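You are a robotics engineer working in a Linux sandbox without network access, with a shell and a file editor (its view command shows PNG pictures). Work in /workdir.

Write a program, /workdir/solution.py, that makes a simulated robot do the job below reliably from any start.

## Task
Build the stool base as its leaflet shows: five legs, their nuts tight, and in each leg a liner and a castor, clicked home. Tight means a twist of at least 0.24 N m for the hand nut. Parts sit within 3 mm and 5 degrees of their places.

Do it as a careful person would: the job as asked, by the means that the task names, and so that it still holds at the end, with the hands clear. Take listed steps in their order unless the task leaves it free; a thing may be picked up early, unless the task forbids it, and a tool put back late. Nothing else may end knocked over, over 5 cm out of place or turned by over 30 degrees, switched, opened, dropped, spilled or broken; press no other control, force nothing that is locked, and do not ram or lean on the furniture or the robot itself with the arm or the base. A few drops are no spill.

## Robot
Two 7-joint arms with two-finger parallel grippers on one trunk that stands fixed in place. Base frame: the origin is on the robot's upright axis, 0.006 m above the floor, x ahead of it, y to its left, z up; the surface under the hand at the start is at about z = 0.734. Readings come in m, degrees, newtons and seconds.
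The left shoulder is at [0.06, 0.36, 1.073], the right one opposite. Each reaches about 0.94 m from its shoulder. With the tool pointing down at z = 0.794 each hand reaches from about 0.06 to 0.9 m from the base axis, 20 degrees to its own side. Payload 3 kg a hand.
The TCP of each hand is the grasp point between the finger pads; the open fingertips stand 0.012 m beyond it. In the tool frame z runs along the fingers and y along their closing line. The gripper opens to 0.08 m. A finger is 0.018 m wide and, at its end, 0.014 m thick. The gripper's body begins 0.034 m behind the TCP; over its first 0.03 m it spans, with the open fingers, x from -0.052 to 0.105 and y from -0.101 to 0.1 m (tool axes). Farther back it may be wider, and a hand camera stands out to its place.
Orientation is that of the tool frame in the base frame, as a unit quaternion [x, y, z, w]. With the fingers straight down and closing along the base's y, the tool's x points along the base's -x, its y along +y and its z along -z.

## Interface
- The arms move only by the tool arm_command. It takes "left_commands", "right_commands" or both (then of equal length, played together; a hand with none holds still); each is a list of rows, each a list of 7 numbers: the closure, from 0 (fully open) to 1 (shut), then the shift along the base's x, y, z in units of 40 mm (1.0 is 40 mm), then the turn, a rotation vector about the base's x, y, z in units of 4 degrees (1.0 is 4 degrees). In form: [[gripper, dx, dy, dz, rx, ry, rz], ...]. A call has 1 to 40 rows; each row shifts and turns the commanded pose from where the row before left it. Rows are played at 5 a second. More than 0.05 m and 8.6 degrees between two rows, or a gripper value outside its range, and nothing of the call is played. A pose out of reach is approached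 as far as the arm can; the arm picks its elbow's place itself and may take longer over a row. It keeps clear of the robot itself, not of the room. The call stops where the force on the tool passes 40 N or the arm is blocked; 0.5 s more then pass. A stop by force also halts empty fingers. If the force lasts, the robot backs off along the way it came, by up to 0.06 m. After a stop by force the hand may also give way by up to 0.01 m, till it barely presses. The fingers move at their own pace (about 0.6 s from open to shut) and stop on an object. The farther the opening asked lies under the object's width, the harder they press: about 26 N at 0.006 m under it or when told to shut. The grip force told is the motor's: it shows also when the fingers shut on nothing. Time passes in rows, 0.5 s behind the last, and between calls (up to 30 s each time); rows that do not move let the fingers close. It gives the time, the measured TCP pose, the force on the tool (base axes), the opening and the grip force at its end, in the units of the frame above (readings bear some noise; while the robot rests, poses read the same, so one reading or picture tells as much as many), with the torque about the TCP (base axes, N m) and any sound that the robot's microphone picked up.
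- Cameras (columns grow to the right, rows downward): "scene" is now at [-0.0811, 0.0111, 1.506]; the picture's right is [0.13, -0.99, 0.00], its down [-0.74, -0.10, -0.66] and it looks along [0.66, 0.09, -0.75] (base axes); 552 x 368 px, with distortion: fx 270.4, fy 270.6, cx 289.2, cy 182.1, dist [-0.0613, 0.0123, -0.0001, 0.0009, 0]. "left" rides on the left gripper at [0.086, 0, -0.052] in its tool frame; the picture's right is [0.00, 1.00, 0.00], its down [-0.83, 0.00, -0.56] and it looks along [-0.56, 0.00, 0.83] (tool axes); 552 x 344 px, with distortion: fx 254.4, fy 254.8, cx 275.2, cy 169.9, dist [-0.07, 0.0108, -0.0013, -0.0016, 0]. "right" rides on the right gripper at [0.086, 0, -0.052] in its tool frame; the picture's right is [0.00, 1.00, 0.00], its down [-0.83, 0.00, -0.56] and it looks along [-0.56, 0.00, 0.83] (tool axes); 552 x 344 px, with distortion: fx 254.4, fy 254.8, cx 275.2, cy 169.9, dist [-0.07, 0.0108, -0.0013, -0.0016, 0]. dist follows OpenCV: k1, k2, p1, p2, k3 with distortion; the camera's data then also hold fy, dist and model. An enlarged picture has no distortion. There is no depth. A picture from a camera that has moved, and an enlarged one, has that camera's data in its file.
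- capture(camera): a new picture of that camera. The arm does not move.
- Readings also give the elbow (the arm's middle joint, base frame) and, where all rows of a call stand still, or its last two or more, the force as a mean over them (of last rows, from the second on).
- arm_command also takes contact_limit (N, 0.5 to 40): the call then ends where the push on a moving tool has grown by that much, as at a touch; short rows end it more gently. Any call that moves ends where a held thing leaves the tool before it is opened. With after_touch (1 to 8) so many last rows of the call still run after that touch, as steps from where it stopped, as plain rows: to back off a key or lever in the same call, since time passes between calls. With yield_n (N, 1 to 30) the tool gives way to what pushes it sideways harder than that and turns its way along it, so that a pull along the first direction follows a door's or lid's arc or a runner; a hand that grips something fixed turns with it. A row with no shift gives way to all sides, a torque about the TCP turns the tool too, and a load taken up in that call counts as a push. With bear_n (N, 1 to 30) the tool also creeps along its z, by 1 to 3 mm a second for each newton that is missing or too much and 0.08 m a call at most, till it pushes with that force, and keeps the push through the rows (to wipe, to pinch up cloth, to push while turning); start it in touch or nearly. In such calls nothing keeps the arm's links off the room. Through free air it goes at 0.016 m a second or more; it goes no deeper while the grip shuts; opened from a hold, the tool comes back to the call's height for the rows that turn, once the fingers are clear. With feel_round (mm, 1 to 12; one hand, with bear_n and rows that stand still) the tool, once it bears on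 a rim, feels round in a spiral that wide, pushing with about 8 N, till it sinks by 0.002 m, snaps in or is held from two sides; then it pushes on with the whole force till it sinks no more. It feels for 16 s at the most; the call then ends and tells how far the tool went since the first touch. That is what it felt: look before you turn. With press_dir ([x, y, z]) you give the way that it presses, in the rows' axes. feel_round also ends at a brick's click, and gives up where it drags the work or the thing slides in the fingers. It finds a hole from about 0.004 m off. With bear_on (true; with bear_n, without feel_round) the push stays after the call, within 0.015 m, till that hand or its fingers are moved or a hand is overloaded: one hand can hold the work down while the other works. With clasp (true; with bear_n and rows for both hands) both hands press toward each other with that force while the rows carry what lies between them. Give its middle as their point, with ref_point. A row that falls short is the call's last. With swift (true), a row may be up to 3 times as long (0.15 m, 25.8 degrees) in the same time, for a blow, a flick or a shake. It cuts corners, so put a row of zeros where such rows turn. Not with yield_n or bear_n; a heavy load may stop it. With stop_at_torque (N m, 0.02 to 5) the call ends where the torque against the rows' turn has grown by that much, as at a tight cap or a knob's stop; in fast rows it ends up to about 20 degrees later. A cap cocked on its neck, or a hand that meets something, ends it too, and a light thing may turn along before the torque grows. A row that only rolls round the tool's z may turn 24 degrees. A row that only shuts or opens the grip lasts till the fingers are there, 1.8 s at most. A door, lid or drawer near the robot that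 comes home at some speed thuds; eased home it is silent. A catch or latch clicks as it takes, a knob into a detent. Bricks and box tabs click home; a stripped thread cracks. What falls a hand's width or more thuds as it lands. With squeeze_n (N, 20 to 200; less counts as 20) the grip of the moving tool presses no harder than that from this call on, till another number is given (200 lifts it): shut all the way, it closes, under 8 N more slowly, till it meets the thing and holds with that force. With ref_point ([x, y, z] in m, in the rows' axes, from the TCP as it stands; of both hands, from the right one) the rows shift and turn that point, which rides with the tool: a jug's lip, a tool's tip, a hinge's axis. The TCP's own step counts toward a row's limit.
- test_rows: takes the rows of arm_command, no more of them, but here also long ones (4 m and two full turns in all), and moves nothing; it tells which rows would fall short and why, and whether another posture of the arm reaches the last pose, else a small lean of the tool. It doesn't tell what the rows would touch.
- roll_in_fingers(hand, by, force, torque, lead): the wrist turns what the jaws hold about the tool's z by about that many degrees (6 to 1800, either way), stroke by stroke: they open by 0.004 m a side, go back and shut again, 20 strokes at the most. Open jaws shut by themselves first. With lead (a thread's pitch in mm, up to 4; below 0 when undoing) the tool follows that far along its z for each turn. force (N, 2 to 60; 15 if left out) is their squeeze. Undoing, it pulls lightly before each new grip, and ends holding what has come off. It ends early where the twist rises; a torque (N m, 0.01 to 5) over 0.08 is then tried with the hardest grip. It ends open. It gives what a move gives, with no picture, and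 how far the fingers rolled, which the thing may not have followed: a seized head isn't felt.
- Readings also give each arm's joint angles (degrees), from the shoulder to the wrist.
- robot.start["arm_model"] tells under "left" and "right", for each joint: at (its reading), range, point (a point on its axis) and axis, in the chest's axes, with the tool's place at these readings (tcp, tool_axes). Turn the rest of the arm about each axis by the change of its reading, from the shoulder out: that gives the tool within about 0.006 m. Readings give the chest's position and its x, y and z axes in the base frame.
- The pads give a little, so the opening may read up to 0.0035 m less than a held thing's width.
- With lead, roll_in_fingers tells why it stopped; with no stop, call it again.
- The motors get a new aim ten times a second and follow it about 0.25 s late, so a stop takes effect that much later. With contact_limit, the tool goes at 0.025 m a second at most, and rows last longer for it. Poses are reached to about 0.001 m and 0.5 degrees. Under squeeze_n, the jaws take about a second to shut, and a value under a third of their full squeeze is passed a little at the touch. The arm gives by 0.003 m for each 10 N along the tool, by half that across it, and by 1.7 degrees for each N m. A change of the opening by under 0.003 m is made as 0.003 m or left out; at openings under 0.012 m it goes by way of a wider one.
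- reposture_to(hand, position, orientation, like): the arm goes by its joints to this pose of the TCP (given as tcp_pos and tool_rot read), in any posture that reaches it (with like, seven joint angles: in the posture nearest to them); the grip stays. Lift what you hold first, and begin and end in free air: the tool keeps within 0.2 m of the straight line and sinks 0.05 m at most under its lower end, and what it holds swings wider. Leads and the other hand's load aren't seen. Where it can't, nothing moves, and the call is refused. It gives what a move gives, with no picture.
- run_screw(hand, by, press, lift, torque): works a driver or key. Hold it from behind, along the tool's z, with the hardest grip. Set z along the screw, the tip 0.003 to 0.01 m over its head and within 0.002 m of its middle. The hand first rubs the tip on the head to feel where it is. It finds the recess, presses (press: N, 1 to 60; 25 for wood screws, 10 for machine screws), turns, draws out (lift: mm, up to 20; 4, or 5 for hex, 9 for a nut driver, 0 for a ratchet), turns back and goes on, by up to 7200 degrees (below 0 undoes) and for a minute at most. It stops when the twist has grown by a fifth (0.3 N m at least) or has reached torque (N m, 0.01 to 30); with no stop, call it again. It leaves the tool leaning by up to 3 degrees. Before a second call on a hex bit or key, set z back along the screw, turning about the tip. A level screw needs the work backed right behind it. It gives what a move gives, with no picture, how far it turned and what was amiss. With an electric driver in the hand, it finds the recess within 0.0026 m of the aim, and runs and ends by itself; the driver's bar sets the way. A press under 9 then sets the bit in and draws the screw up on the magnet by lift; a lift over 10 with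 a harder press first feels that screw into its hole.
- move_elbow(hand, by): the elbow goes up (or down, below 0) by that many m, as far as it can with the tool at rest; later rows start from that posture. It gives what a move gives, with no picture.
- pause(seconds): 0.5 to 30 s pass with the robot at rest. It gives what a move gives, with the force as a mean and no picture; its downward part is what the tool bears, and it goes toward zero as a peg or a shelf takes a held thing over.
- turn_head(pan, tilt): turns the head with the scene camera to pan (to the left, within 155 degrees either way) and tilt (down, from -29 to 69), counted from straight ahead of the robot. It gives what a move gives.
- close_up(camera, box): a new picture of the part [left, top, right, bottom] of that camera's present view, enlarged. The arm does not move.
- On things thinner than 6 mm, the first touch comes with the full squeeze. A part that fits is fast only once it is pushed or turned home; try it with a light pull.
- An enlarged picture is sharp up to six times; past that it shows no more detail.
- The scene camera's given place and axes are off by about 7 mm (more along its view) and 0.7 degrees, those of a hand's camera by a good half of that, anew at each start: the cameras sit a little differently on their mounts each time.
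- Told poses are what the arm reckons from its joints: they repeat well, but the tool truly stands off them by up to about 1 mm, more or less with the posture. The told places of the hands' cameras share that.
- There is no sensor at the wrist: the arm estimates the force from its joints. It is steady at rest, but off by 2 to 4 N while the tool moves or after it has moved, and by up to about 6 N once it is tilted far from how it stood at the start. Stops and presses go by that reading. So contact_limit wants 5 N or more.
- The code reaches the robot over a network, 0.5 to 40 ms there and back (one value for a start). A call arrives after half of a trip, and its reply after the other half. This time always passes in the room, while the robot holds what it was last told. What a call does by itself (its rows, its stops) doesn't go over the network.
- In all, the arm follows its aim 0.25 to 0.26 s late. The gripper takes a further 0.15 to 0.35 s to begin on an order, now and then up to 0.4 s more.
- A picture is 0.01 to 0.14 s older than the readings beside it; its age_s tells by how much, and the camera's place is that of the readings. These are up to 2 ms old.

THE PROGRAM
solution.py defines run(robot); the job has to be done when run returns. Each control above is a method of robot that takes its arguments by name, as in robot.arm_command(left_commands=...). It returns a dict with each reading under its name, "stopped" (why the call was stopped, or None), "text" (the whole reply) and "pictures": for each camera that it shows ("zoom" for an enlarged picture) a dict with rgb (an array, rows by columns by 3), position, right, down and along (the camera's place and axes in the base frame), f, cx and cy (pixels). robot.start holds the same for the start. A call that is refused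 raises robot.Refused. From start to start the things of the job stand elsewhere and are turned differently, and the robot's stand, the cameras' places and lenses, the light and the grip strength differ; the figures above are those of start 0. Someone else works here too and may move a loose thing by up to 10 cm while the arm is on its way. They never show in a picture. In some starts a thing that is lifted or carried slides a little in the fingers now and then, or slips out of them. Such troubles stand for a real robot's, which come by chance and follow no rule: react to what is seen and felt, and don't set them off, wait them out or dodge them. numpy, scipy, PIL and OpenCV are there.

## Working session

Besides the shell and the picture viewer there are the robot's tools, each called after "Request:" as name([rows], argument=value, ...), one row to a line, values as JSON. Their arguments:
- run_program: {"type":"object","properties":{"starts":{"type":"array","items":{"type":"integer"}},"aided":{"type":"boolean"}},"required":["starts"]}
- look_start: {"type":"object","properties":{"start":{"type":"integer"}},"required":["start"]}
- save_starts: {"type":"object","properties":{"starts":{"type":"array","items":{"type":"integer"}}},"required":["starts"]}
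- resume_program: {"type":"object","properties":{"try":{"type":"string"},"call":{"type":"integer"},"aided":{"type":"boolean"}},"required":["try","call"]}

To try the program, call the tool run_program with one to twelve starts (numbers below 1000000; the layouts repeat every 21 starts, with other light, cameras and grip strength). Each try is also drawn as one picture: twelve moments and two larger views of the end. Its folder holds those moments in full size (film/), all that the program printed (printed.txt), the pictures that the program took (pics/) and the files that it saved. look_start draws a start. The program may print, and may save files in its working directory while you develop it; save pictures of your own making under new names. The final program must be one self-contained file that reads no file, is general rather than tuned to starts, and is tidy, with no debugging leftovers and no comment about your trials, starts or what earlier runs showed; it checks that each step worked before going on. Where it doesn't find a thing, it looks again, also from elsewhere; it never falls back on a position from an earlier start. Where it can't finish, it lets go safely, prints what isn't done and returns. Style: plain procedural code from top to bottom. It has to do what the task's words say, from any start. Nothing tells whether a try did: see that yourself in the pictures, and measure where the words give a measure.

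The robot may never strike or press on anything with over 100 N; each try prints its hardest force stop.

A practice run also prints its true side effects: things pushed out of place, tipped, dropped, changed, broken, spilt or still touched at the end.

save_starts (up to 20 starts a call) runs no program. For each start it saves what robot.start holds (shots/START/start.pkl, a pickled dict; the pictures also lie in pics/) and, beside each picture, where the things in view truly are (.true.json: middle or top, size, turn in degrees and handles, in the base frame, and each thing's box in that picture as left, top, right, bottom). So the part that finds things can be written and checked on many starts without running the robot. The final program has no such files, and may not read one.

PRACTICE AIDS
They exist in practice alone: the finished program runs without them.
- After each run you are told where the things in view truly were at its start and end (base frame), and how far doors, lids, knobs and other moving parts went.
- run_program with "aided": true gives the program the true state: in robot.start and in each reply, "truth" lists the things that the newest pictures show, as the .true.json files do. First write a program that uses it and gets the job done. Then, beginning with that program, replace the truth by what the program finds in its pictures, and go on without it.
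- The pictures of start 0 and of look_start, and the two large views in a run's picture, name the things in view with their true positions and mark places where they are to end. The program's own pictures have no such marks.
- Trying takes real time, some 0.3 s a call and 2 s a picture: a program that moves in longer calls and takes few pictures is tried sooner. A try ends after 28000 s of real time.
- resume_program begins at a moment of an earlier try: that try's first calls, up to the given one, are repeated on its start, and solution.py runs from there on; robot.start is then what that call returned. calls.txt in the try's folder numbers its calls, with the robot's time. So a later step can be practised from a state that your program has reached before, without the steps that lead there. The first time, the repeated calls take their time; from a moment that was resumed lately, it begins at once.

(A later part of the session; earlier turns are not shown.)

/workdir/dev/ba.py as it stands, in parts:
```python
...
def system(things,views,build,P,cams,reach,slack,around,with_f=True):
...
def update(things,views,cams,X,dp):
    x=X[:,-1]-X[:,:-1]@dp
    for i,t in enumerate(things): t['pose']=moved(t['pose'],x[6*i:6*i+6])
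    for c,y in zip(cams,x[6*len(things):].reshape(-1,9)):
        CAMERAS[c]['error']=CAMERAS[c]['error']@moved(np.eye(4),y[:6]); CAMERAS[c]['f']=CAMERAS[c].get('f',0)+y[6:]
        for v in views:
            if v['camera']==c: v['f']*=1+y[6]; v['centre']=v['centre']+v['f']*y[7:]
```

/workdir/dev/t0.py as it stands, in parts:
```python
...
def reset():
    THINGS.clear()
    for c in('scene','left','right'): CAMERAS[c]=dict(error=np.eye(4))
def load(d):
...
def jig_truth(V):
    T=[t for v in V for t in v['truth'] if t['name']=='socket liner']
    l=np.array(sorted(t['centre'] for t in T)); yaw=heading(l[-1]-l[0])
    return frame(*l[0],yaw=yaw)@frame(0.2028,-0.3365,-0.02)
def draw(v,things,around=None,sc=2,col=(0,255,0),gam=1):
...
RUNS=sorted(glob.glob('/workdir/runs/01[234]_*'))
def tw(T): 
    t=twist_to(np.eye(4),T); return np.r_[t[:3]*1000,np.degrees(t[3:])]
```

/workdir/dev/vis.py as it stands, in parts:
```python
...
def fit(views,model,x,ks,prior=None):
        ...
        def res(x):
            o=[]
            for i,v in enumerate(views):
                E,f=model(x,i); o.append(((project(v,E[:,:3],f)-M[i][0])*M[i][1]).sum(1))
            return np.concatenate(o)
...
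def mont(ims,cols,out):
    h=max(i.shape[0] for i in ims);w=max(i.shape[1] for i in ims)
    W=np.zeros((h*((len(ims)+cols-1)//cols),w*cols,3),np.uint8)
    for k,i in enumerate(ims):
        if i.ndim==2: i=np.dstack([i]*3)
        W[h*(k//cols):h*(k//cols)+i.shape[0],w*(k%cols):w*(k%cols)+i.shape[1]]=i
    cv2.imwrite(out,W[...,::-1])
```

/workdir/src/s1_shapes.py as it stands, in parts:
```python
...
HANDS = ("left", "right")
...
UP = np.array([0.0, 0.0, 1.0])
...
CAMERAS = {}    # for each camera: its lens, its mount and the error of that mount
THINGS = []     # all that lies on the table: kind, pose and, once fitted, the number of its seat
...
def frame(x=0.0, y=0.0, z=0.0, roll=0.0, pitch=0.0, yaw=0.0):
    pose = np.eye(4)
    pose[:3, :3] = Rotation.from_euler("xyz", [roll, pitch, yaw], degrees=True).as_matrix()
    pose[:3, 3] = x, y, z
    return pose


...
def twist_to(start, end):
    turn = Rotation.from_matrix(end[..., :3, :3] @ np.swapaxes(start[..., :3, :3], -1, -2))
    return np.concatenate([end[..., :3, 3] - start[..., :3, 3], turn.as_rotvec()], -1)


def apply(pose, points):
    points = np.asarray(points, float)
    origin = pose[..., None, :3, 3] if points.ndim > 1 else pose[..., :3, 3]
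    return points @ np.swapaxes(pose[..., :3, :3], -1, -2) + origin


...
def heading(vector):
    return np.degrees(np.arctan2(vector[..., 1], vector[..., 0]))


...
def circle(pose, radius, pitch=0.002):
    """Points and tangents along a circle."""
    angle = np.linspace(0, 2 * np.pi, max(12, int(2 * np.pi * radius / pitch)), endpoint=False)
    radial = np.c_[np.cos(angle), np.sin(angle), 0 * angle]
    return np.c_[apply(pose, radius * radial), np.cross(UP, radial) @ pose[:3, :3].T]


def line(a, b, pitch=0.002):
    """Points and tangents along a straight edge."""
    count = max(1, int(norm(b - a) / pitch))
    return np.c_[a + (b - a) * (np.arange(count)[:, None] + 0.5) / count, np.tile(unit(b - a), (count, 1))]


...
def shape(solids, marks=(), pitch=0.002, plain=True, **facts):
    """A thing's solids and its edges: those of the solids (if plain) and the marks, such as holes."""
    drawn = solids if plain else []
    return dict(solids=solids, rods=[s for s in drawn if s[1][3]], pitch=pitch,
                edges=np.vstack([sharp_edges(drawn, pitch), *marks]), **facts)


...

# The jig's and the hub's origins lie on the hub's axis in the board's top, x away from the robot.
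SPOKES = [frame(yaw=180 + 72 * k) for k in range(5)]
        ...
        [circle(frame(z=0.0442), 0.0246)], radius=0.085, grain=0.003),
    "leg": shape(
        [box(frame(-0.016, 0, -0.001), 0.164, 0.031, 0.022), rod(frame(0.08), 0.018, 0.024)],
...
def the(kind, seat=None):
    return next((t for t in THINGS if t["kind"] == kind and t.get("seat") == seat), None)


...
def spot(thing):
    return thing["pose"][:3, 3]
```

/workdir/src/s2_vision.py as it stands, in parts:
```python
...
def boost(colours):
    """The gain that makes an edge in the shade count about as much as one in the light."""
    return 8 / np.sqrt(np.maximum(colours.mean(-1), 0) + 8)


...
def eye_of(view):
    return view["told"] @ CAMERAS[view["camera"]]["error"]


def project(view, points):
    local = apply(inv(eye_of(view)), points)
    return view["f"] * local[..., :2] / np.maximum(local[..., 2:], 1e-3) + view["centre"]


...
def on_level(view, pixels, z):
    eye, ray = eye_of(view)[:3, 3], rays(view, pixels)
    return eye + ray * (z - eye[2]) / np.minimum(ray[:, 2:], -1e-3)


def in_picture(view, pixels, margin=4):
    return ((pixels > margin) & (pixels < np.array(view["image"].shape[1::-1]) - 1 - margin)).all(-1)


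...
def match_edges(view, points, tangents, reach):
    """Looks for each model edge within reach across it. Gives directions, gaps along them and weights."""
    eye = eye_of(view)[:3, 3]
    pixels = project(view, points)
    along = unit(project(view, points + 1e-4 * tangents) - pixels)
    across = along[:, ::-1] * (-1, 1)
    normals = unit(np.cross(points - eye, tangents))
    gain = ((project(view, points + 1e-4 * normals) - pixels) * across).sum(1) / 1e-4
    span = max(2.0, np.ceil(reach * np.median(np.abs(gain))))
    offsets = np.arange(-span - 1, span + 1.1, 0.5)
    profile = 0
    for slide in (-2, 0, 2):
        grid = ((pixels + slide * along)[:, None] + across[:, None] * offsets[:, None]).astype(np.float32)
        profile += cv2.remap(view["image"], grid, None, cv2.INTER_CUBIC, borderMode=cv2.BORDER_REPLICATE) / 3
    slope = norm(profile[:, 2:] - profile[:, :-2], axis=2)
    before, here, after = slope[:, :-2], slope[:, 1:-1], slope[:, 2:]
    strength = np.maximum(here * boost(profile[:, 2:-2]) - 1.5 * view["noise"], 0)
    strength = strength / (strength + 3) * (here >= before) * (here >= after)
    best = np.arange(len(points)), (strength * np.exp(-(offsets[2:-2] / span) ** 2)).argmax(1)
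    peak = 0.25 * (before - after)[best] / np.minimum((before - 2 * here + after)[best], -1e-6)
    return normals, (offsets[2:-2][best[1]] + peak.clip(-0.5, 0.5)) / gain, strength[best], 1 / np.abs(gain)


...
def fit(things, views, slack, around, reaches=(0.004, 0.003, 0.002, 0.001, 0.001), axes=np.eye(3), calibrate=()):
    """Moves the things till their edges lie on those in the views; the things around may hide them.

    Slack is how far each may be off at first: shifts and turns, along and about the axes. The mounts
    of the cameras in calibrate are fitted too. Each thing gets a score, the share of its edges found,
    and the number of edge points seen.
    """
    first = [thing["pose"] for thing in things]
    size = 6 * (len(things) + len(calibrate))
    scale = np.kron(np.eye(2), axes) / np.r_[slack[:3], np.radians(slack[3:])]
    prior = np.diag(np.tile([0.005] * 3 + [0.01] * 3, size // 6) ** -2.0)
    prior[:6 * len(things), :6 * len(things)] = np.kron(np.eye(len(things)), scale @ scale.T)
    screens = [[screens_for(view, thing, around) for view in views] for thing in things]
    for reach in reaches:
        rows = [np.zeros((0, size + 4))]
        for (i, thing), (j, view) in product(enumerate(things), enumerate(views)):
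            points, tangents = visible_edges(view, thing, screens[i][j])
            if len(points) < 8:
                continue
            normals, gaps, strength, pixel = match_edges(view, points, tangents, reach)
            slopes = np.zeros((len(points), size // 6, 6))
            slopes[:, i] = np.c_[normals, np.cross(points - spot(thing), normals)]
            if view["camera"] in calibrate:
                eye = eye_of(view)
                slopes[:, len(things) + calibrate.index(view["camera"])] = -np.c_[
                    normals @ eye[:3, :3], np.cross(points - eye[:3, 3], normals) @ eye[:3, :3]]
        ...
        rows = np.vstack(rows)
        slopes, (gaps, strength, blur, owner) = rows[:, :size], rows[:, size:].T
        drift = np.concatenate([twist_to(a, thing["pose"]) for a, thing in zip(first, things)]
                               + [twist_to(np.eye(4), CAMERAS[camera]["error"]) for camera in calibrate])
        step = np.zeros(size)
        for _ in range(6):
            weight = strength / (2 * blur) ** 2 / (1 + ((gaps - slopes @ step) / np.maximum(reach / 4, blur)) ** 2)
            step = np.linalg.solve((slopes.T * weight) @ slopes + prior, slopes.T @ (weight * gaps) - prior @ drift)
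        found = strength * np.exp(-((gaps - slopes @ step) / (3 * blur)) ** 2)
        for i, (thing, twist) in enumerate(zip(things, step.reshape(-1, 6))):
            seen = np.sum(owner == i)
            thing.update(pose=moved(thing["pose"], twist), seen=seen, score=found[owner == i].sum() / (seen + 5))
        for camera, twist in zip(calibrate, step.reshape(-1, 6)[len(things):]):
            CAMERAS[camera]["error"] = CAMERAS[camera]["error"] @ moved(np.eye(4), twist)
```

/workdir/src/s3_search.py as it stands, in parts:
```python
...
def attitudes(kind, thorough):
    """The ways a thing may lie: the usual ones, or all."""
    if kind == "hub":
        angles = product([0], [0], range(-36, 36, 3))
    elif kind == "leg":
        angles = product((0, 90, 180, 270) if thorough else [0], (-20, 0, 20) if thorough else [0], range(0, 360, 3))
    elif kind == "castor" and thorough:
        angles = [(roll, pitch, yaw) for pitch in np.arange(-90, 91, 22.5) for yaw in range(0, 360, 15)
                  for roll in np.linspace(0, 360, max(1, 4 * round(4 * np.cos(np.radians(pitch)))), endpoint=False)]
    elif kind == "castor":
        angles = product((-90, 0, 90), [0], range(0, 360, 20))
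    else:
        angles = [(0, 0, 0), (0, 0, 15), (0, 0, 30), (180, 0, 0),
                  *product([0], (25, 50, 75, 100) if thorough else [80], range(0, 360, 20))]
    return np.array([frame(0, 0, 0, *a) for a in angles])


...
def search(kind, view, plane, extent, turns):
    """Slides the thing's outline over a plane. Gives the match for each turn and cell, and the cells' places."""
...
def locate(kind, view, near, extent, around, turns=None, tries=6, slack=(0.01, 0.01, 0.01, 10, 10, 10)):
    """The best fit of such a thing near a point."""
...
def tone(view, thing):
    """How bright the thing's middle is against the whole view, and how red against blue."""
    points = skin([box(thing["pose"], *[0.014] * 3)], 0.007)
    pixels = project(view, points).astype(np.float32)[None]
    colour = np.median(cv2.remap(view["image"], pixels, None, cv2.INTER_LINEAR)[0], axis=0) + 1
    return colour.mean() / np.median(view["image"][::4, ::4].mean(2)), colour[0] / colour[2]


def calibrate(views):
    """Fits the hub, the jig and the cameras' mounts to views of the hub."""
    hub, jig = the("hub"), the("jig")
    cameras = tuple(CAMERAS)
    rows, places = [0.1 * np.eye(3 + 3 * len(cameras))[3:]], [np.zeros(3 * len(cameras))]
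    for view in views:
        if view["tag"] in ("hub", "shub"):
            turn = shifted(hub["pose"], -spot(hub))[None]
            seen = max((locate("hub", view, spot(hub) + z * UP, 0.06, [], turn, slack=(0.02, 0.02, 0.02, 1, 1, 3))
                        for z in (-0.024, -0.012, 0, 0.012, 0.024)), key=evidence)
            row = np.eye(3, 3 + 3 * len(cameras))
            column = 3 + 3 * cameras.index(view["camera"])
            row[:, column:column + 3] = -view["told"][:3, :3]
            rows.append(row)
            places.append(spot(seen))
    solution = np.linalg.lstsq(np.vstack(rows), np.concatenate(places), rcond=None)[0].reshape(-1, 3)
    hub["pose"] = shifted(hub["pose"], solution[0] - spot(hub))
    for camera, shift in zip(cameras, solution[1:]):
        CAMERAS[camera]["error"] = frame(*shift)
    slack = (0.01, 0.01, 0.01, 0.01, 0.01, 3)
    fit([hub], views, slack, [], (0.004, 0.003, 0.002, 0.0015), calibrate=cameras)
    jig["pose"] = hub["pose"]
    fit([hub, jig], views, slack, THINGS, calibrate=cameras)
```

View /tmp/a.png

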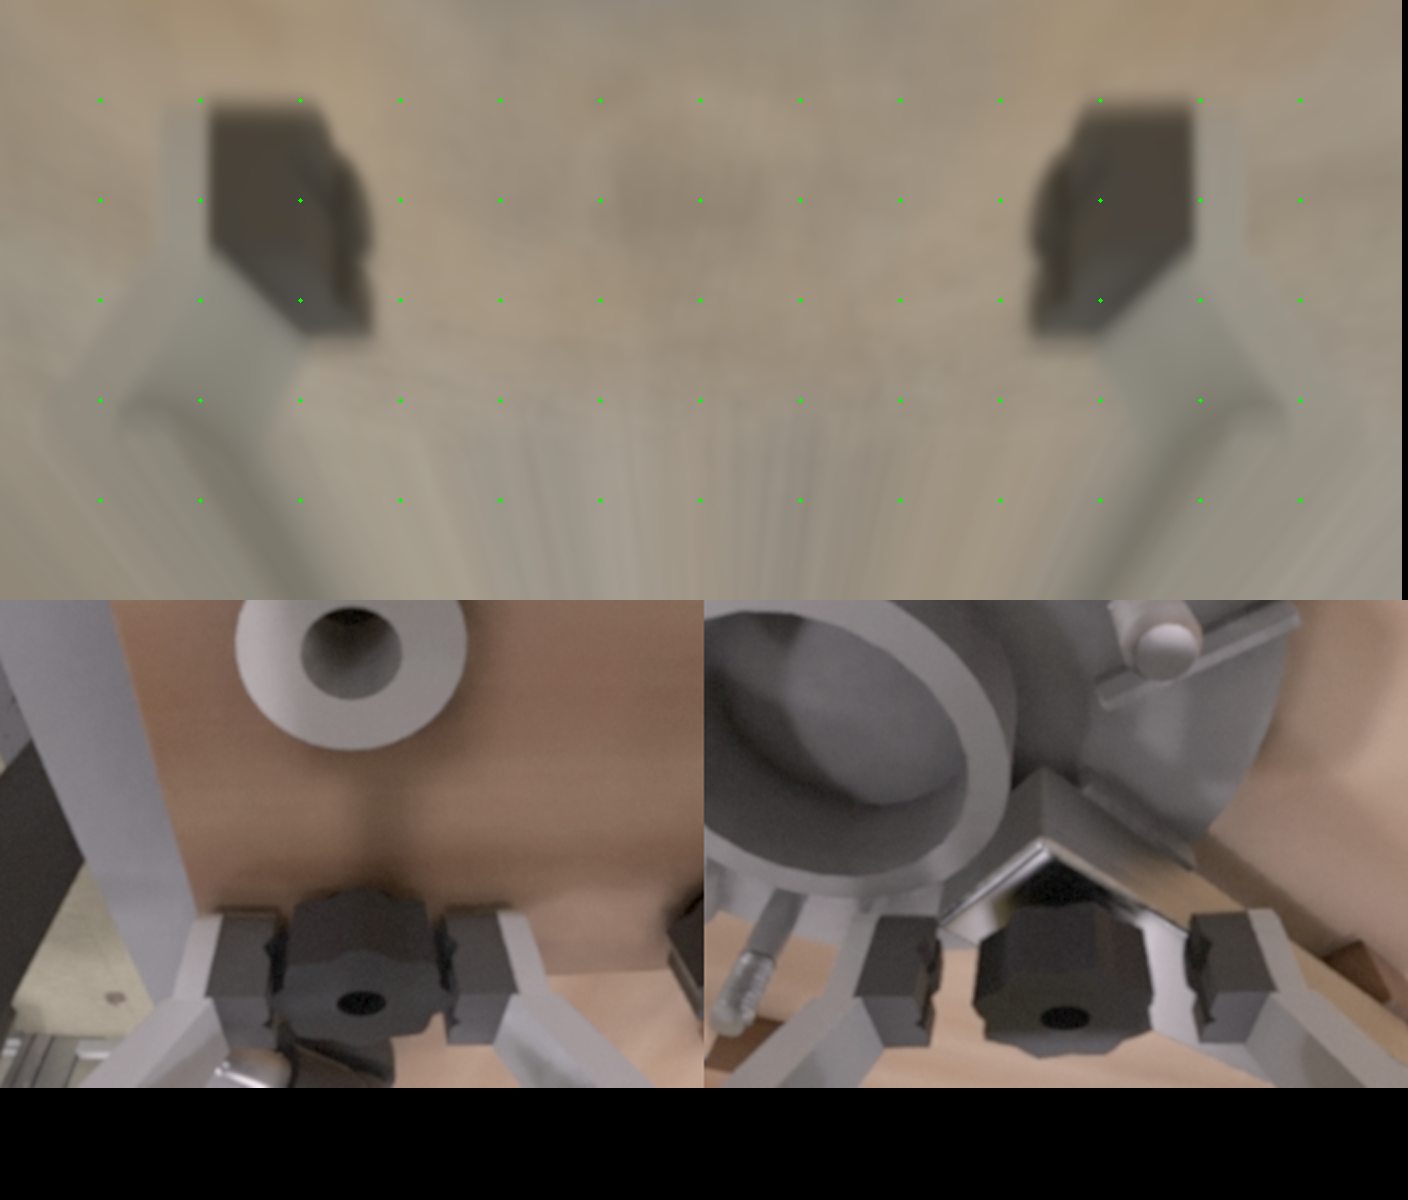

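```bash
cd /workdir/dev; cat > t5.py <<'E'
exec(open('t0.py').read())
C=pickle.load(open('calib.pkl','rb')); R=[];E=[];F=[];LI=[]
def fingers(w): return [line(np.array([.009,s*(w/2+a),b]),np.array([.009,s*(w/2+c),e]),.0003) for s in(-1,1) for a,b,c,e in((.0092,-.003,.0092,.008),(0,.0098,.008,.0098))]+[line(np.array([.007,s*(w/2+.0092),-.0045]),np.array([-.007,s*(w/2+.0092),-.0045]),.0003) for s in(-1,1)]
SHAPES['fingers']=shape([],fingers(.08),radius=.06)
for d in RUNS[4:-1]:
    th,c=C[d]; CAMERAS.update(c); r=[];V=load(d);f=[]
    for v in V:
        if v['tag']=='hub':
            h=dict(th[0]); fit([h],[v],(.01,.01,.01,2,2,2),[],(.002,.001,.001,.001)); r.append(twist_to(th[0]['pose'],h['pose'])*[1e3,1e3,1e3,57,57,57])
    for cam in('right','left'):
        v=[v for v in V if v['tag']=='hubw' and v['camera']==cam][0]; v['screens']=[]
        h=dict(kind='fingers',pose=v['tcp']); fit([h],[v],(.01,.01,.01,.01,.01,.01),[],(.002,.002,.001,.001,.001)); f+=list(tw(inv(v['tcp'])@h['pose'])[:3])
    print(d[-2:],np.array(f),tw(inv(jig_truth(V))@th[0]['pose'])[:3])
    if len(r)==8: R.append(r)
    E.append([tw(c[k]['error']) for k in c])
print(np.c_[np.mean(R,0),np.std(R,0)]); print(np.c_[np.mean(E,0),np.std(E,0)])
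E
python3 t5.py
```

```text
21 [ 0.3   0.93 -0.16  0.17  0.11 -0.16] [ 1.55 -0.35  0.04]
22 [ 0.4   0.04 -0.7   0.2   0.24 -0.58] [ 1.54 -0.21  0.23]
25 [0.11 0.04 1.24 0.22 0.17 1.3 ] [ 3.03 -0.14 -2.92]
27 [ 0.02  0.12 -0.22 -0.02 -0.33  1.08] [ 2.49 -0.89 -1.63]
29 [ 0.38  0.58  0.58  0.37 -0.19  1.07] [ 2.92 -0.23 -1.7 ]
30 [ 0.17  0.25 -0.11  0.09  0.56 -0.12] [ 2.74 -0.61  0.04]
31 [ 0.32  0.08 -0.79  0.43 -0.16  0.03] [ 2.45 -0.25 -0.44]
32 [ 0.18 -0.25 -0.29  0.15 -0.23 -1.55] [2.72 0.04 0.56]
33 [0.01 0.37 0.15 0.07 0.15 0.24] [ 2.64 -0.46 -0.87]
34 [-0.61  0.6  -1.17  0.17 -0.09 -1.28] [ 1.57 -0.05  1.33]
35 [ 0.3   0.54 -0.99  0.18 -0.09 -1.34] [ 2.11 -0.31  0.89]
36 [-0.46 -0.51 -0.99 -0.33  0.22 -0.92] [ 3.35 -0.07 -0.12]
37 [ 0.31  0.06  0.43  0.34 -0.05 -0.35] [ 2.49 -0.1  -0.67]
38 [ 0.3  -0.03  0.65 -0.09 -0.03  1.18] [ 2.76 -1.32 -2.17]
39 [ 0.09 -0.2   0.36  0.49 -0.19 -0.14] [ 2.48  0.09 -0.38]
40 [ 0.03  0.05 -1.55  0.43 -0.51  1.12] [ 2.29 -0.59 -1.18]
[[-0.02  0.11  0.18  0.03 -0.01  0.    0.3   0.35  0.25  0.06  0.06  0.09]
 [-0.06  0.04  0.1  -0.01  0.06 -0.05  0.22  0.18  0.26  0.07  0.08  0.08]
 [-0.14  0.03  0.16  0.01  0.03 -0.04  0.24  0.37  0.26  0.09  0.07  0.07]
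 [-0.    0.16  0.09  0.02 -0.01 -0.    0.26  0.26  0.33  0.1   0.06  0.06]
 [-0.02  0.    0.29 -0.02 -0.01  0.02  0.37  0.2   0.2   0.07  0.07  0.07]
 [ 0.03 -0.14  0.09 -0.03  0.05 -0.02  0.19  0.34  0.19  0.08  0.06  0.07]
 [-0.01  0.09 -0.02  0.06  0.03  0.11  0.32  0.17  0.32  0.06  0.06  0.07]
 [ 0.12  0.03  0.04 -0.03  0.01  0.03  0.28  0.21  0.29  0.07  0.05  0.07]]
[[-2.21  3.82 -3.12 -0.06  0.03 -0.03  4.67  5.16  7.7   0.37  0.34  0.64]
 [ 0.52  1.05 -1.51 -0.12  0.13 -0.17  2.59  2.67  4.84  0.26  0.26  0.34]
 [ 1.78  0.92 -0.38 -0.    0.01  0.12  2.43  2.69  4.11  0.11  0.28  0.33]]
```

```bash
cd /workdir/src; python3 - <<'E'
s=open('s1_shapes.py').read()
s=s.replace('''    "leg": shape(''','''    "pads": shape([], pad_edges(), radius=0.06),
    "leg": shape(''')
s=s.replace('''# The jig's and the hub's''','''def pad_edges():
    """Where the dark pads of the open fingers end, in the tool frame."""
    ends = np.array([[(9, 49.2, -3), (9, 49.2, 8)], [(9, 40, 9.8), (9, 48, 9.8)], [(7, 49.2, -4.5), (-7, 49.2, -4.5)]])
    return [line(*(pair * (0.001, side, 0.001)), 0.0001) for pair in ends for side in (-0.001, 0.001)]


# The jig's and the hub's''')
open('s1_shapes.py','w').write(s)
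s=open('s2_vision.py').read()
s=s.replace('''    scale = np.kron(np.eye(2), axes) / np.r_[slack[:3], np.radians(slack[3:])]
''','')
s=s.replace('''    prior[:6 * len(things), :6 * len(things)] = np.kron(np.eye(len(things)), scale @ scale.T)
''','''    for i, off in enumerate(np.broadcast_to(slack, (len(things), 6))):
        scale = np.kron(np.eye(2), axes) / np.r_[off[:3], np.radians(off[3:])]
        prior[6 * i:6 * i + 6, 6 * i:6 * i + 6] = scale @ scale.T
''')
s=s.replace("            if len(points) < 8:","            if len(points) < 8 or thing.get(\"only_in\", view) is not view:")
open('s2_vision.py','w').write(s)
s=open('s3_search.py').read()
a=s.index('def calibrate')
s=s[:a]+'''def find_hub(view, near, extent, turns):
    return max((locate("hub", view, near + z * UP, extent, [], turns, 1, (0.02, 0.02, 0.02, 0.01, 0.01, 5))
                for z in (-0.024, -0.012, 0, 0.012, 0.024)), key=evidence)


def fit_cameras(hub_views, other_views, pads):
    """Fits the hub, the jig and the cameras' mounts: first to where each view shows the hub, then to all edges."""
    hub, jig, cameras = the("hub"), the("jig"), tuple(CAMERAS)
    turns = np.array([frame(yaw=heading(hub["pose"][:3, 0]) + turn) for turn in range(-12, 13, 2)])
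    sightings = [find_hub(view, spot(hub), 0.06, turns) for view in hub_views]
    rows, places = [0.1 * np.eye(12)[3:]], [np.zeros(9)]
    for view, seen in zip(hub_views, sightings):
        row = np.eye(3, 12) - np.kron(np.eye(4)[1 + cameras.index(view["camera"])], view["told"][:3, :3])
        rows.append(row * (seen["score"] > 0.45))
        places.append(spot(seen) * (seen["score"] > 0.45))
    solution = np.linalg.lstsq(np.vstack(rows), np.concatenate(places), rcond=None)[0].reshape(4, 3)
    hub["pose"] = frame(*solution[0], yaw=np.median([heading(seen["pose"][:3, 0]) for seen in sightings]))
    jig["pose"] = hub["pose"]
    for camera, shift in zip(cameras, solution[1:]):
        CAMERAS[camera]["error"] = frame(*shift)
    level, fixed = (0.01, 0.01, 0.01, 0.01, 0.01, 3), (1e-5, 1e-5, 1e-5, 0.01, 0.01, 0.01)
    fit([hub], hub_views, level, [], calibrate=cameras)
    fit([hub, jig, *pads], hub_views + other_views, [level] * 2 + [fixed] * len(pads), THINGS, calibrate=cameras)

'''
open('s3_search.py','w').write(s)
E
cd ../dev; cat > t2.py <<'E'
exec(open('t0.py').read())
C={}
for d in RUNS:
    reset(); V=load(d); J=jig_truth(V); t=time.time()
    h=find_hub(V[0],np.array([.65,.05,.752]),.3,attitudes('hub',False))
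    h=find_hub(V[1],spot(h),.05,attitudes('hub',False))
    hub=dict(kind='hub',pose=h['pose']); jig=dict(kind='jig',pose=J); THINGS[:]=[hub,jig]; t1=time.time()
    pads=[]
    for cam in HANDS:
        v=dict([v for v in V if v['tag']=='hubw' and v['camera']==cam][0],screens=[]); pads.append(dict(kind='pads',pose=v['tcp'],only_in=v))
    fit_cameras([v for v in V if v['tag'] in('hub','shub')],[v for v in V if v['tag']=='tile']+[p['only_in'] for p in pads],pads)
    print(d[-2:],'%.2f|%.1f %.1f|%.2f %.2f %.2f %.2f'%(h['score'],t1-t,time.time()-t1,hub['score'],jig['score'],*[p['score'] for p in pads]),tw(inv(J)@h['pose'])[[0,1,2,5]].round(),tw(inv(J)@hub['pose'])[[0,1,2,5]],tw(inv(jig['pose'])@hub['pose'])[[0,1,2,5]])
    C[d]=(list(THINGS),{k:dict(v) for k,v in CAMERAS.items()})
pickle.dump(C,open('calib.pkl','wb'))
E
sed -i 's/range(-36, 36, 3)/range(-36, 36, 2)/' ../src/s3_search.py; python3 t2.py
```

```text
Traceback (most recent call last):
  File "/workdir/dev/t2.py", line 10, in <module>
    v=dict([v for v in V if v['tag']=='hubw' and v['camera']==cam][0],screens=[]); pads.append(dict(kind='pads',pose=v['tcp'],only_in=v))
           ~~~~~~~~~~~~~~~~~~~~~~~~~~~~~~~~~~~~~~~~~~~~~~~~~~~~~~~^^^
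IndexError: list index out of range
```

```bash
cd /workdir/dev; sed -i "s/if v\['tag'\]=='hubw' and/if v['tag'] in('hubw','over') and/" t2.py; python3 t2.py
```

```text
t2 0.62|0.7 3.4|0.70 0.65 0.85 0.90 [ 3. 15. 13.  0.] [ 3.64 -0.56 -0.08  0.11] [ 0.38 -0.36 -0.27  0.09]
t3 0.70|0.6 3.4|0.68 0.64 0.87 0.87 [ 2.  6. -9.  0.] [ 2.66 -1.04 -0.44  0.1 ] [ 0.05  0.01 -0.23 -0.01]
t5 0.70|0.7 3.3|0.62 0.62 0.88 0.84 [  6. -10.  12.  -1.] [ 1.36 -0.44 -1.94 -0.14] [ 0.17 -0.23 -0.12  0.01]
t7 0.73|0.6 3.3|0.71 0.66 0.88 0.88 [  6. -13.  12.  -0.] [ 1.81 -0.55 -0.99 -0.11] [ 0.1  -0.3  -0.09  0.  ]
21 0.68|0.7 3.4|0.69 0.61 0.89 0.86 [ 17. -16. -12.  -0.] [ 1.68 -0.35 -0.16  0.  ] [ 0.11 -0.19 -0.08  0.03]
22 0.70|0.7 3.5|0.72 0.63 0.91 0.91 [ 7. -1.  8.  0.] [ 1.65 -0.22 -0.35 -0.02] [-0.1  -0.19  0.11  0.01]
25 0.70|0.7 3.4|0.69 0.63 0.90 0.85 [13.  5. -5.  0.] [ 2.73 -0.17 -1.61  0.36] [ 0.16 -0.13 -0.08  0.  ]
27 0.65|0.7 3.6|0.69 0.62 0.89 0.90 [10. -0. 11. -1.] [ 2.39 -0.96 -1.17 -0.  ] [ 0.27 -0.1  -0.17  0.01]
29 0.64|0.7 3.4|0.70 0.64 0.89 0.89 [20. 14. -5.  0.] [ 2.83 -0.22 -0.88 -0.02] [ 0.13 -0.12  0.   -0.01]
30 0.72|0.6 3.4|0.71 0.64 0.91 0.91 [18. -5. -1.  0.] [ 2.76 -0.57 -0.07  0.04] [-0.16 -0.07  0.13  0.02]
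31 0.69|0.6 3.5|0.68 0.59 0.91 0.89 [ 9. -0.  3.  0.] [ 2.53 -0.3  -0.83  0.06] [-0.06 -0.12  0.25  0.03]
32 0.67|0.7 3.4|0.66 0.62 0.88 0.91 [  0.   0. -11.  -0.] [ 2.95  0.04 -0.32  0.32] [ 0.15 -0.16 -0.15 -0.01]
33 0.74|0.6 3.6|0.71 0.62 0.89 0.87 [10. 11. -0.  1.] [ 2.55 -0.42 -0.62  0.21] [ 0.25 -0.2  -0.11  0.04]
34 0.69|0.7 3.8|0.64 0.59 0.90 0.86 [  7. -14.  13.  -1.] [ 1.88 -0.15  0.19  0.02] [ 0.17 -0.34 -0.1   0.11]
35 0.69|0.8 3.8|0.70 0.62 0.91 0.86 [19.  4.  2. -0.] [ 2.32 -0.24 -0.24  0.14] [ 0.05 -0.1   0.02  0.04]
36 0.72|0.7 3.6|0.71 0.63 0.91 0.87 [ 0.  3. -2.  0.] [ 3.34 -0.09 -0.93  0.33] [-0.17 -0.07 -0.1   0.06]
37 0.66|0.7 3.9|0.71 0.65 0.89 0.86 [ 5. -9.  7.  1.] [ 2.5  -0.07 -0.64  0.19] [-0.15 -0.14  0.14  0.02]
38 0.72|0.7 3.6|0.71 0.63 0.90 0.90 [  2. -13.  -5.   0.] [ 2.6  -1.37 -1.28 -0.15] [ 0.11 -0.01 -0.02  0.01]
39 0.72|0.7 3.9|0.72 0.63 0.89 0.90 [3. 8. 8. 1.] [ 2.46  0.09 -0.25  0.22] [-0.11 -0.09  0.13  0.02]
40 0.73|0.7 3.7|0.67 0.64 0.90 0.88 [ -8. -10.  -3.   0.] [ 2.36 -0.87 -1.43 -0.01] [ 0.15 -0.15  0.02  0.03]
41 0.71|0.7 3.3|0.68 0.58 0.89 0.88 [ 9.  0.  3. -0.] [3.02 0.49 0.81 0.17] [-0.02 -0.26  0.06  0.08]
```

```bash
cd /workdir/dev; cat > t6.py <<'E'
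exec(open('t0.py').read())
C=pickle.load(open('calib.pkl','rb'))
KN={'stool leg':'leg','hand nut':'nut','socket liner':'liner','new castor':'castor'}
out=[]
for d in RUNS[int(sys.argv[1])::2]:
    th,c=C[d]; CAMERAS.update(c); THINGS[:]=th; V=load(d); J=th[1]['pose']; t0=time.time()
    T={(KN[t['name']],*t['centre']) for v in V for t in v['truth'] if t['name'] in KN}
    tiles=[v for v in V if v['tag']=='tile']
    for kind,z in(('leg',.012),('castor',.022),('nut',.032),('liner',.028)):
        peaks=[]
        for v in tiles:
            mid=on_level(v,np.array([[276,186]]),J[2,3]+z)[0]
            m,P=search(kind,v,frame(*mid),.26,attitudes(kind,False)); b=m.max(0)
            for i,j in zip(*np.nonzero((b==cv2.dilate(b,np.ones((11,11))))&(b>.15))):
                px=project(v,P[i,j]); 
                if in_picture(v,px): peaks.append((b[i,j],P[i,j],v,m[:,i,j].argmax()))
        peaks.sort(key=lambda p:-p[0]); done=[]
        for b,p,v,k in peaks:
            if any(norm(p-q)<.025 for q in done): continue
            br,rb=tone(v,dict(pose=frame(*p)))
            if kind in('castor','nut') and br>.8 or kind=='liner' and br<.95: continue
            done.append(p)
            if len(done)>12: break
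            v=min(tiles,key=lambda v:abs(project(v,p)/[276,186]-1).max())
            t=locate(kind,v,p,.012,th,attitudes(kind,False) if kind=='leg' else None,tries=4)
            dd=min([norm(spot(t)-x[1:]) for x in T if x[0]==kind])
            out.append((d[-2:],kind,len(done),b,t['score'],t['seen'],*tone(v,t),dd*1000,*apply(inv(J),spot(t))*1000))
    print(d,time.time()-t0,sum(x[0]=='castor' for x in T),end='; ')
pickle.dump(out,open(f'/tmp/o{sys.argv[1]}.pkl','wb'))
E
python3 t6.py 0 > /tmp/l0 & python3 t6.py 1; wait
cat > t6p.py <<'E'
import pickle,numpy as np,cv2
O=pickle.load(open('/tmp/o0.pkl','rb'))+pickle.load(open('/tmp/o1.pkl','rb'))
im=np.full((800,1600,3),255,np.uint8)
for i,k in enumerate(('leg','castor','nut','liner')):
    for o in O:
        if o[1]==k:
            col=(0,160,0) if o[8]<(22 if k=='castor' else 14) else (0,0,255)
            cv2.circle(im,(i*400+int(o[3]*500),400-int(o[4]*400)),2,col,-1)
            cv2.circle(im,(i*400+int(min(o[6],2.4)*160),800-int(min(o[7],2.9)*133)),2,col,-1)
    cv2.putText(im,k,(i*400+10,20),0,.7,(0,0,0),2); cv2.line(im,(i*400,0),(i*400,800),(0,0,0)); 
    print(k,sum(o[1]==k and o[8]<(22 if k=='castor' else 14) for o in O))
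for y in(200,400,667): cv2.line(im,(0,y),(1600,y),(160,160,160))
cv2.imwrite('/tmp/a.png',cv2.resize(im,None,fx=.8,fy=.8,interpolation=cv2.INTER_AREA))
E
python3 t6p.py
```

```text
/workdir/runs/012_start3 8.57971739768982 5; /workdir/runs/012_start7 6.840170860290527 5; /workdir/runs/013_start22 6.889446020126343 5; /workdir/runs/013_start27 6.919637441635132 5; /workdir/runs/013_start30 7.176913738250732 5; /workdir/runs/013_start32 7.020856618881226 5; /workdir/runs/013_start34 6.690848112106323 5; /workdir/runs/013_start36 6.738577365875244 5; /workdir/runs/014_start38 7.282834053039551 5; /workdir/runs/014_start40 7.547879219055176 5; leg 99
castor 106
nut 105
liner 105
```

View /tmp/a.png

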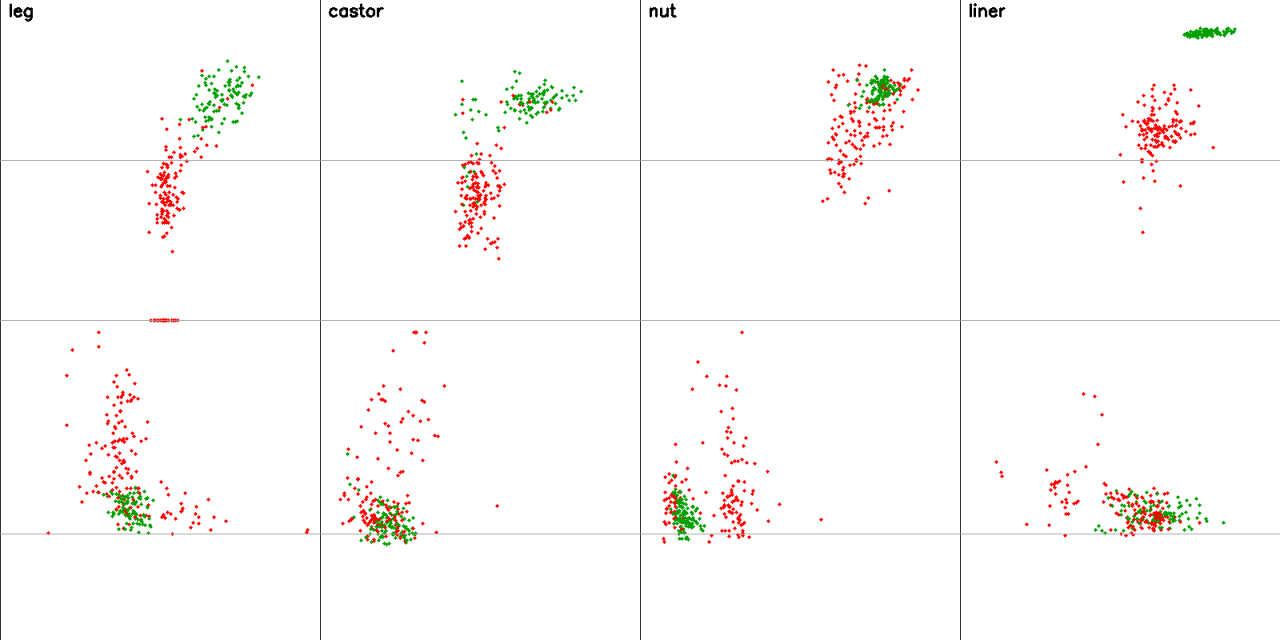

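```bash
cd /workdir/src; python3 - <<'E'
s=open('s2_vision.py').read()
a=s.index('    profile = 0\n'); b=s.index('    best = np.arange(len(points))')
s=s[:a]+'''    grid = pixels[:, None] + across[:, None] * offsets[:, None]
    strips = [cv2.remap(view["image"], (grid + slide * along[:, None]).astype(np.float32), None, cv2.INTER_CUBIC,
                        borderMode=cv2.BORDER_REPLICATE) for slide in (-2, 0, 2)]
    profile = sum(strips) / 3
    slope = norm(profile[:, 2:] - profile[:, :-2], axis=2)
    before, here, after = slope[:, :-2], slope[:, 1:-1], slope[:, 2:]
    skew = norm(strips[2] - strips[0], axis=2)[:, 2:-2] / (4 * here + 1e-3)
    strength = np.maximum(here * boost(profile[:, 2:-2]) - 1.5 * view["noise"], 0)
    strength = strength / (strength + 2) * (here >= before) * (here >= after) / (1 + (skew / (0.15 + 60 * reach)) ** 4)
'''+s[b:]
s=s.replace("/ (3 * blur)) ** 2)","/ (2.2 * blur)) ** 2)")
open('s2_vision.py','w').write(s)
E
cd ../dev; python3 t6.py 0 > /tmp/l0 & python3 t6.py 1 >/tmp/l1; wait; python3 t6p.py
```

```text
leg 98
castor 101
nut 105
liner 104
```

View /tmp/a.png

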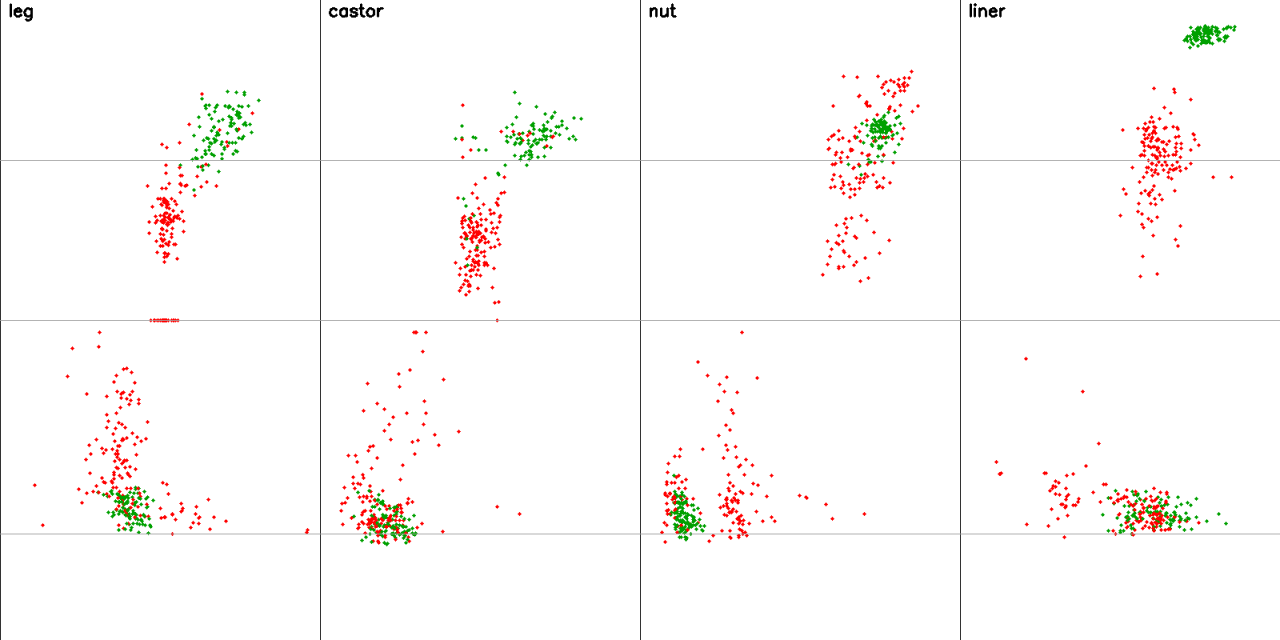

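```bash
cd /workdir/dev; cat > t7.py <<'E'
exec(open('t0.py').read())
C=pickle.load(open('calib.pkl','rb'))
KN={'stool leg':'leg','hand nut':'nut','socket liner':'liner','new castor':'castor'}
out={};ims=[]
for d in RUNS[int(sys.argv[1])::2]:
    th,c=C[d]; CAMERAS.update(c); THINGS[:]=th; V=load(d); J=th[1]['pose']; t0=time.time()
    T={(KN[t['name']],*t['centre']):t for v in V for t in v['truth'] if t['name'] in KN}
    tiles=[v for v in V if v['tag']=='tile']; res=[]
    for x,tr in T.items():
        p=np.array(x[1:])+[.0025,0,0]; kind=x[0]; off=lambda v:abs(project(v,p)/[276,180]-1).max()
        H=[v for v in V if v['tag'] in('castor','overz') and off(v)<(.3 if kind=='castor' else .6)]
        if not H: continue
        v=min(H,key=off); s=min(tiles,key=off)
        t=locate(kind,v,p,.02,th,None if kind=='castor' else attitudes(kind,False)[:120 if kind=='leg' else 3],tries=8); s1=t['score']; p1=spot(t)
        fit([t],H+[s],(.01,.01,.01,10,10,10),th,(.003,.002,.001,.001))
        t['ix']=[i for i,w in enumerate(V) if any(w is u for u in H+[s])]
        tilt=np.degrees(np.arccos(t['pose'][2,2])); e=apply(t['pose'],dict(castor=(0,0,-.0135),liner=(0,0,-.008)).get(kind,(0,0,0)))-p
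        t.update(err=e*1000,dtilt=tilt-tr['tilt'],s1=s1,im=draw(v,[t],sc=1)[40:310,130:420],jump=norm(spot(t)-p1)*1000); res.append(t)
    out[d]=res
pickle.dump(out,open(f'/tmp/o{sys.argv[1]}.pkl','wb'))
E
python3 t7.py 0 & python3 t7.py 1; wait
cat > t7p.py <<'E'
exec(open('t0.py').read())
O={**pickle.load(open('/tmp/o0.pkl','rb')),**pickle.load(open('/tmp/o1.pkl','rb'))}
pickle.dump(O,open('parts.pkl','wb')); ims=[]
for k in STEPS:
    A=[(d,t) for d in O for t in O[d] if t['kind']==k]; ok=[t for d,t in A if norm(t['err'])<4 and abs(t['dtilt'])<4]
    print(k,len(A),len(ok),np.mean([t['err'] for t in ok],0),np.std([t['err'] for t in ok],0),np.std([t['dtilt'] for t in ok]).round(2),np.percentile([t['s1'] for t in ok],[0,10,50]),np.percentile([t['jump'] for t in ok],[50,90,100]))
    for d,t in A:
        if not any(t is u for u in ok): print('  ',d[-2:],t['err'],round(t['dtilt']),round(t['s1'],2),round(t['score'],2)); ims.append(t['im'])
if ims: mont(ims[:15],5,'/tmp/a.png')
E
python3 t7p.py
```

```text
leg 93 65 [-2.54 -0.29 -0.28] [0.77 0.61 0.94] 1.0 [0.45 0.5  0.62] [1.27 2.18 5.76]
   t2 [-3.14 -0.24  0.49] 4 0.55 0.47
   t5 [-6.14 -0.07 -7.12] 1 0.48 0.34
   21 [-4.1  -0.14  0.32] 4 0.53 0.51
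   21 [-3.82 -0.74 -0.16] 4 0.67 0.55
   21 [-1.91 -0.34 -0.08] 7 0.58 0.5
   25 [-6.02  0.15  1.71] 3 0.44 0.43
   29 [-4.17  1.63 -0.59] 0 0.72 0.7
   29 [-4.27  0.06 -0.65] 0 0.57 0.59
   29 [-4.5   0.19 -0.21] 4 0.65 0.55
   29 [-2.49  0.18  0.8 ] 10 0.53 0.47
   29 [-3.92 -1.14 -0.64] 0 0.7 0.66
   35 [-4.05  0.37  1.78] 4 0.53 0.5
   37 [-4.02  0.42  0.25] 3 0.52 0.46
   39 [-0.69 -0.68  0.42] 9 0.61 0.48
   41 [-2.05 -0.31  0.4 ] 5 0.44 0.5
   t3 [-0.52 -1.73 -3.39] 11 0.59 0.39
   t7 [-5.24 -0.2  -2.64] 15 0.53 0.37
   t7 [-0.59 -1.13 -2.55] 8 0.6 0.45
   27 [-1.77  0.88 -2.31] 5 0.65 0.54
   27 [-4.49 -0.89  0.08] 6 0.53 0.48
   30 [-3.03 -0.97 -0.17] 4 0.55 0.48
   32 [-3.56  0.64  2.73] 1 0.58 0.55
   32 [-4.03  0.75  3.09] 0 0.65 0.43
   34 [-3.8   0.54  0.44] 5 0.54 0.44
   38 [-4.03 -1.07 -1.02] 4 0.61 0.49
   40 [-5.33 -0.19 -3.03] 14 0.54 0.38
   40 [-4.57 -0.83  0.06] 5 0.57 0.51
   40 [-0.74 -0.37 -2.02] 8 0.59 0.43
nut 11 9 [-2.52 -0.04  0.23] [0.67 0.37 0.44] 0.35 [0.56 0.57 0.61] [1.76 2.   2.02]
   t5 [-4.03  0.36 -0.29] 0 0.62 0.53
   25 [-3.54  0.66 -2.24] 1 0.58 0.59
liner 22 16 [-2.35  0.22 -0.82] [0.67 0.77 1.  ] 0.76 [0.73 0.76 0.87] [1.35 2.27 2.44]
   t2 [-1.56 -0.34 -8.  ] 0 0.0 0.0
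   t2 [ 0.  0. -8.] 0 0.0 0.0
   29 [-3.19 -0.2  -8.  ] 0 0.0 0.0
   41 [-4.17 -1.47 -7.06] 0 0.0 0.0
   t3 [-3.17 -1.62 -7.61] 0 0.0 0.0
   t3 [ 0.02 -2.2  -7.46] 0 0.0 0.0
castor 73 33 [-2.48  0.01 -0.07] [0.71 0.75 0.55] 0.46 [0.49 0.54 0.61] [1.12 1.94 2.54]
   t2 [-17.33 -11.89  -0.36] 0 0.64 0.55
   21 [ 4.96 -2.83  0.77] 30 0.48 0.42
   21 [ 9.75  3.31 -0.4 ] 0 0.59 0.55
   21 [ 2.84  5.12 -8.65] -14 0.48 0.32
   21 [11.01 20.14 -0.19] 0 0.53 0.48
   25 [-3.57 -0.42 -1.94] 0 0.62 0.59
   25 [-3.94  1.49 -1.81] 0 0.6 0.53
   25 [-6.03 -2.56 -1.17] 7 0.48 0.42
   25 [-1.1  -1.77  1.1 ] 17 0.46 0.35
   29 [-6.25 -1.04 -0.75] 15 0.48 0.41
   29 [1.73 3.98 0.67] 17 0.43 0.28
   31 [-11.13   0.05   0.92] 15 0.57 0.49
   33 [  0.97 -13.64   6.84] 59 0.42 0.48
   35 [ 9.6  -2.96  6.87] 63 0.51 0.37
   35 [-14.43  13.73  -1.6 ] 0 0.63 0.45
   37 [ -7.97   0.19 -24.71] -139 0.53 0.5
   39 [  0.05 -26.08  -0.79] 0 0.52 0.53
   41 [ -7.33  15.96 -20.06] 14 0.46 0.26
   22 [-14.4   11.32  -3.77] -13 0.57 0.53
   27 [ 2.71 -0.23  0.34] 17 0.57 0.54
   27 [-9.41 25.12 -0.02] 0 0.58 0.5
   27 [13.14  8.8  -0.54] 0 0.58 0.53
   27 [11.24 14.88 -0.49] 0 0.54 0.5
   30 [ 5.42 13.27 -4.21] -18 0.53 0.46
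   32 [-4.03  0.34 -1.37] 6 0.54 0.53
   32 [-22.8  -11.4   -1.07] 0 0.56 0.5
   32 [ 4.79 10.38  0.67] 0 0.6 0.47
   32 [-3.15  2.93 -0.66] 0 0.65 0.58
   34 [-4.34  5.19 -5.98] 0 0.55 0.32
   34 [13.83  3.5  -0.24] 0 0.58 0.58
   34 [22.17 -7.71  0.16] -1 0.61 0.56
   36 [  5.08  18.05 -12.73] -59 0.54 0.56
   36 [-2.72 -6.45 -0.93] 0 0.58 0.49
   36 [-14.98 -14.02  -0.06] 8 0.44 0.26
   38 [18.53 14.72  0.19] 0 0.6 0.54
   38 [ 17.19 -19.49  -0.69] 0 0.58 0.5
   40 [ 1.73 -4.53 -0.66] 0 0.58 0.52
   40 [-12.2   15.46  -0.08] 0 0.6 0.49
   40 [18.83 15.11 -0.2 ] 0 0.59 0.48
   40 [16.44 15.86  0.13] -1 0.52 0.46
```

```bash
cd /workdir/dev; sed -i 's/frame(0.2028,-0.3365,-0.02)/frame(0.2053,-0.3367,-0.0203)/' t0.py; sed -i 's/+\[.0025,0,0\]//' t7.py; cat > t8.py <<'E'
exec(open('ba.py').read())
def build(P):
    g=lambda k:P['ca_'+k]/1000
    return dict(castor=shape([rod(frame(y=y*(g('w')+g('wi'))/2,roll=90),g('r'),g('w')-g('wi'),g('bev')) for y in(-1,1)]
        +[rod(frame(roll=90),g('hr'),g('hw')),rod(frame(-g('o'),0,-g('root')/2),g('br'),g('root')),rod(frame(-g('o'),0,-(g('root')+g('tip'))/2),g('sr'),g('tip')-g('root'),.001)],
        [circle(frame(y=y*g('cw'),roll=90),g('cr')) for y in(-1,1)],pitch=.00201,radius=.055,grain=.002))
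P={'ca_'+k:v for k,v in dict(w=22.5,wi=9.5,r=25,bev=3,hr=22,hw=15,o=14,root=30,br=9,tip=52,sr=5,cw=22.5,cr=16).items()}
C=pickle.load(open('calib.pkl','rb')); O=pickle.load(open('parts.pkl','rb')); D=[]
for d in RUNS:
    th=[t for t in O[d] if t['kind']=='castor' and norm(t['err']+[2.5,0,0])<2.5 and abs(t['dtilt'])<3]
    if th:
        V=load(d)
        for t in th: t['views']=[V[i] for i in t['ix']]
        D.append((d,th,C[d][1],[V[i] for i in {i for t in th for i in t['ix']}]))
for it,reach in enumerate((.003,.002,.002,.0015,.001,.001,.001)):
    H=np.eye(len(P))*1e5;b=0;Xs=[];r=[]
    for d,th,c,V in D:
        CAMERAS.update(c); h,bb,X,rr=system(th,V,build,P,(),reach,(.01,.01,.01,5,5,5),C[d][0]); H=H+h;b=b+bb;Xs.append(X);r.append(rr)
    dp=np.linalg.solve(H,b)
    for k,x in zip(P,dp): P[k]+=x*1000
    for (d,th,c,V),X in zip(D,Xs): update(th,V,(),X,dp)
print(np.mean(r)*1000,{k:round(float(v),2) for k,v in P.items()})
ims=[]
def crop(v,t,r):
    sc=200/(r*v['f']/norm(spot(t)-eye_of(v)[:3,3])); im=draw(v,[t],C[d][0],sc=sc,gam=.7); x,y=((project(v,spot(t))+.5)*sc).astype(int); return np.pad(im,((400,400),(400,400),(0,0)))[y+200:y+600,x+200:x+600]
for d,th,c,V in D[:6]:
    CAMERAS.update(c); t=th[0]; ims+=[crop(v,t,.055) for v in t['views'][:2]]
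mont(ims,4,'/tmp/a.png')
E
time python3 t8.py
```

```text
0.18075308474591842 {'ca_w': 22.03, 'ca_wi': 9.26, 'ca_r': 24.93, 'ca_bev': 2.73, 'ca_hr': 21.38, 'ca_hw': 15.36, 'ca_o': 13.0, 'ca_root': 30.98, 'ca_br': 9.25, 'ca_tip': 51.72, 'ca_sr': 5.25, 'ca_cw': 22.42, 'ca_cr': 15.85}
real	0m17.217s
user	0m16.950s
sys	0m0.637s
```

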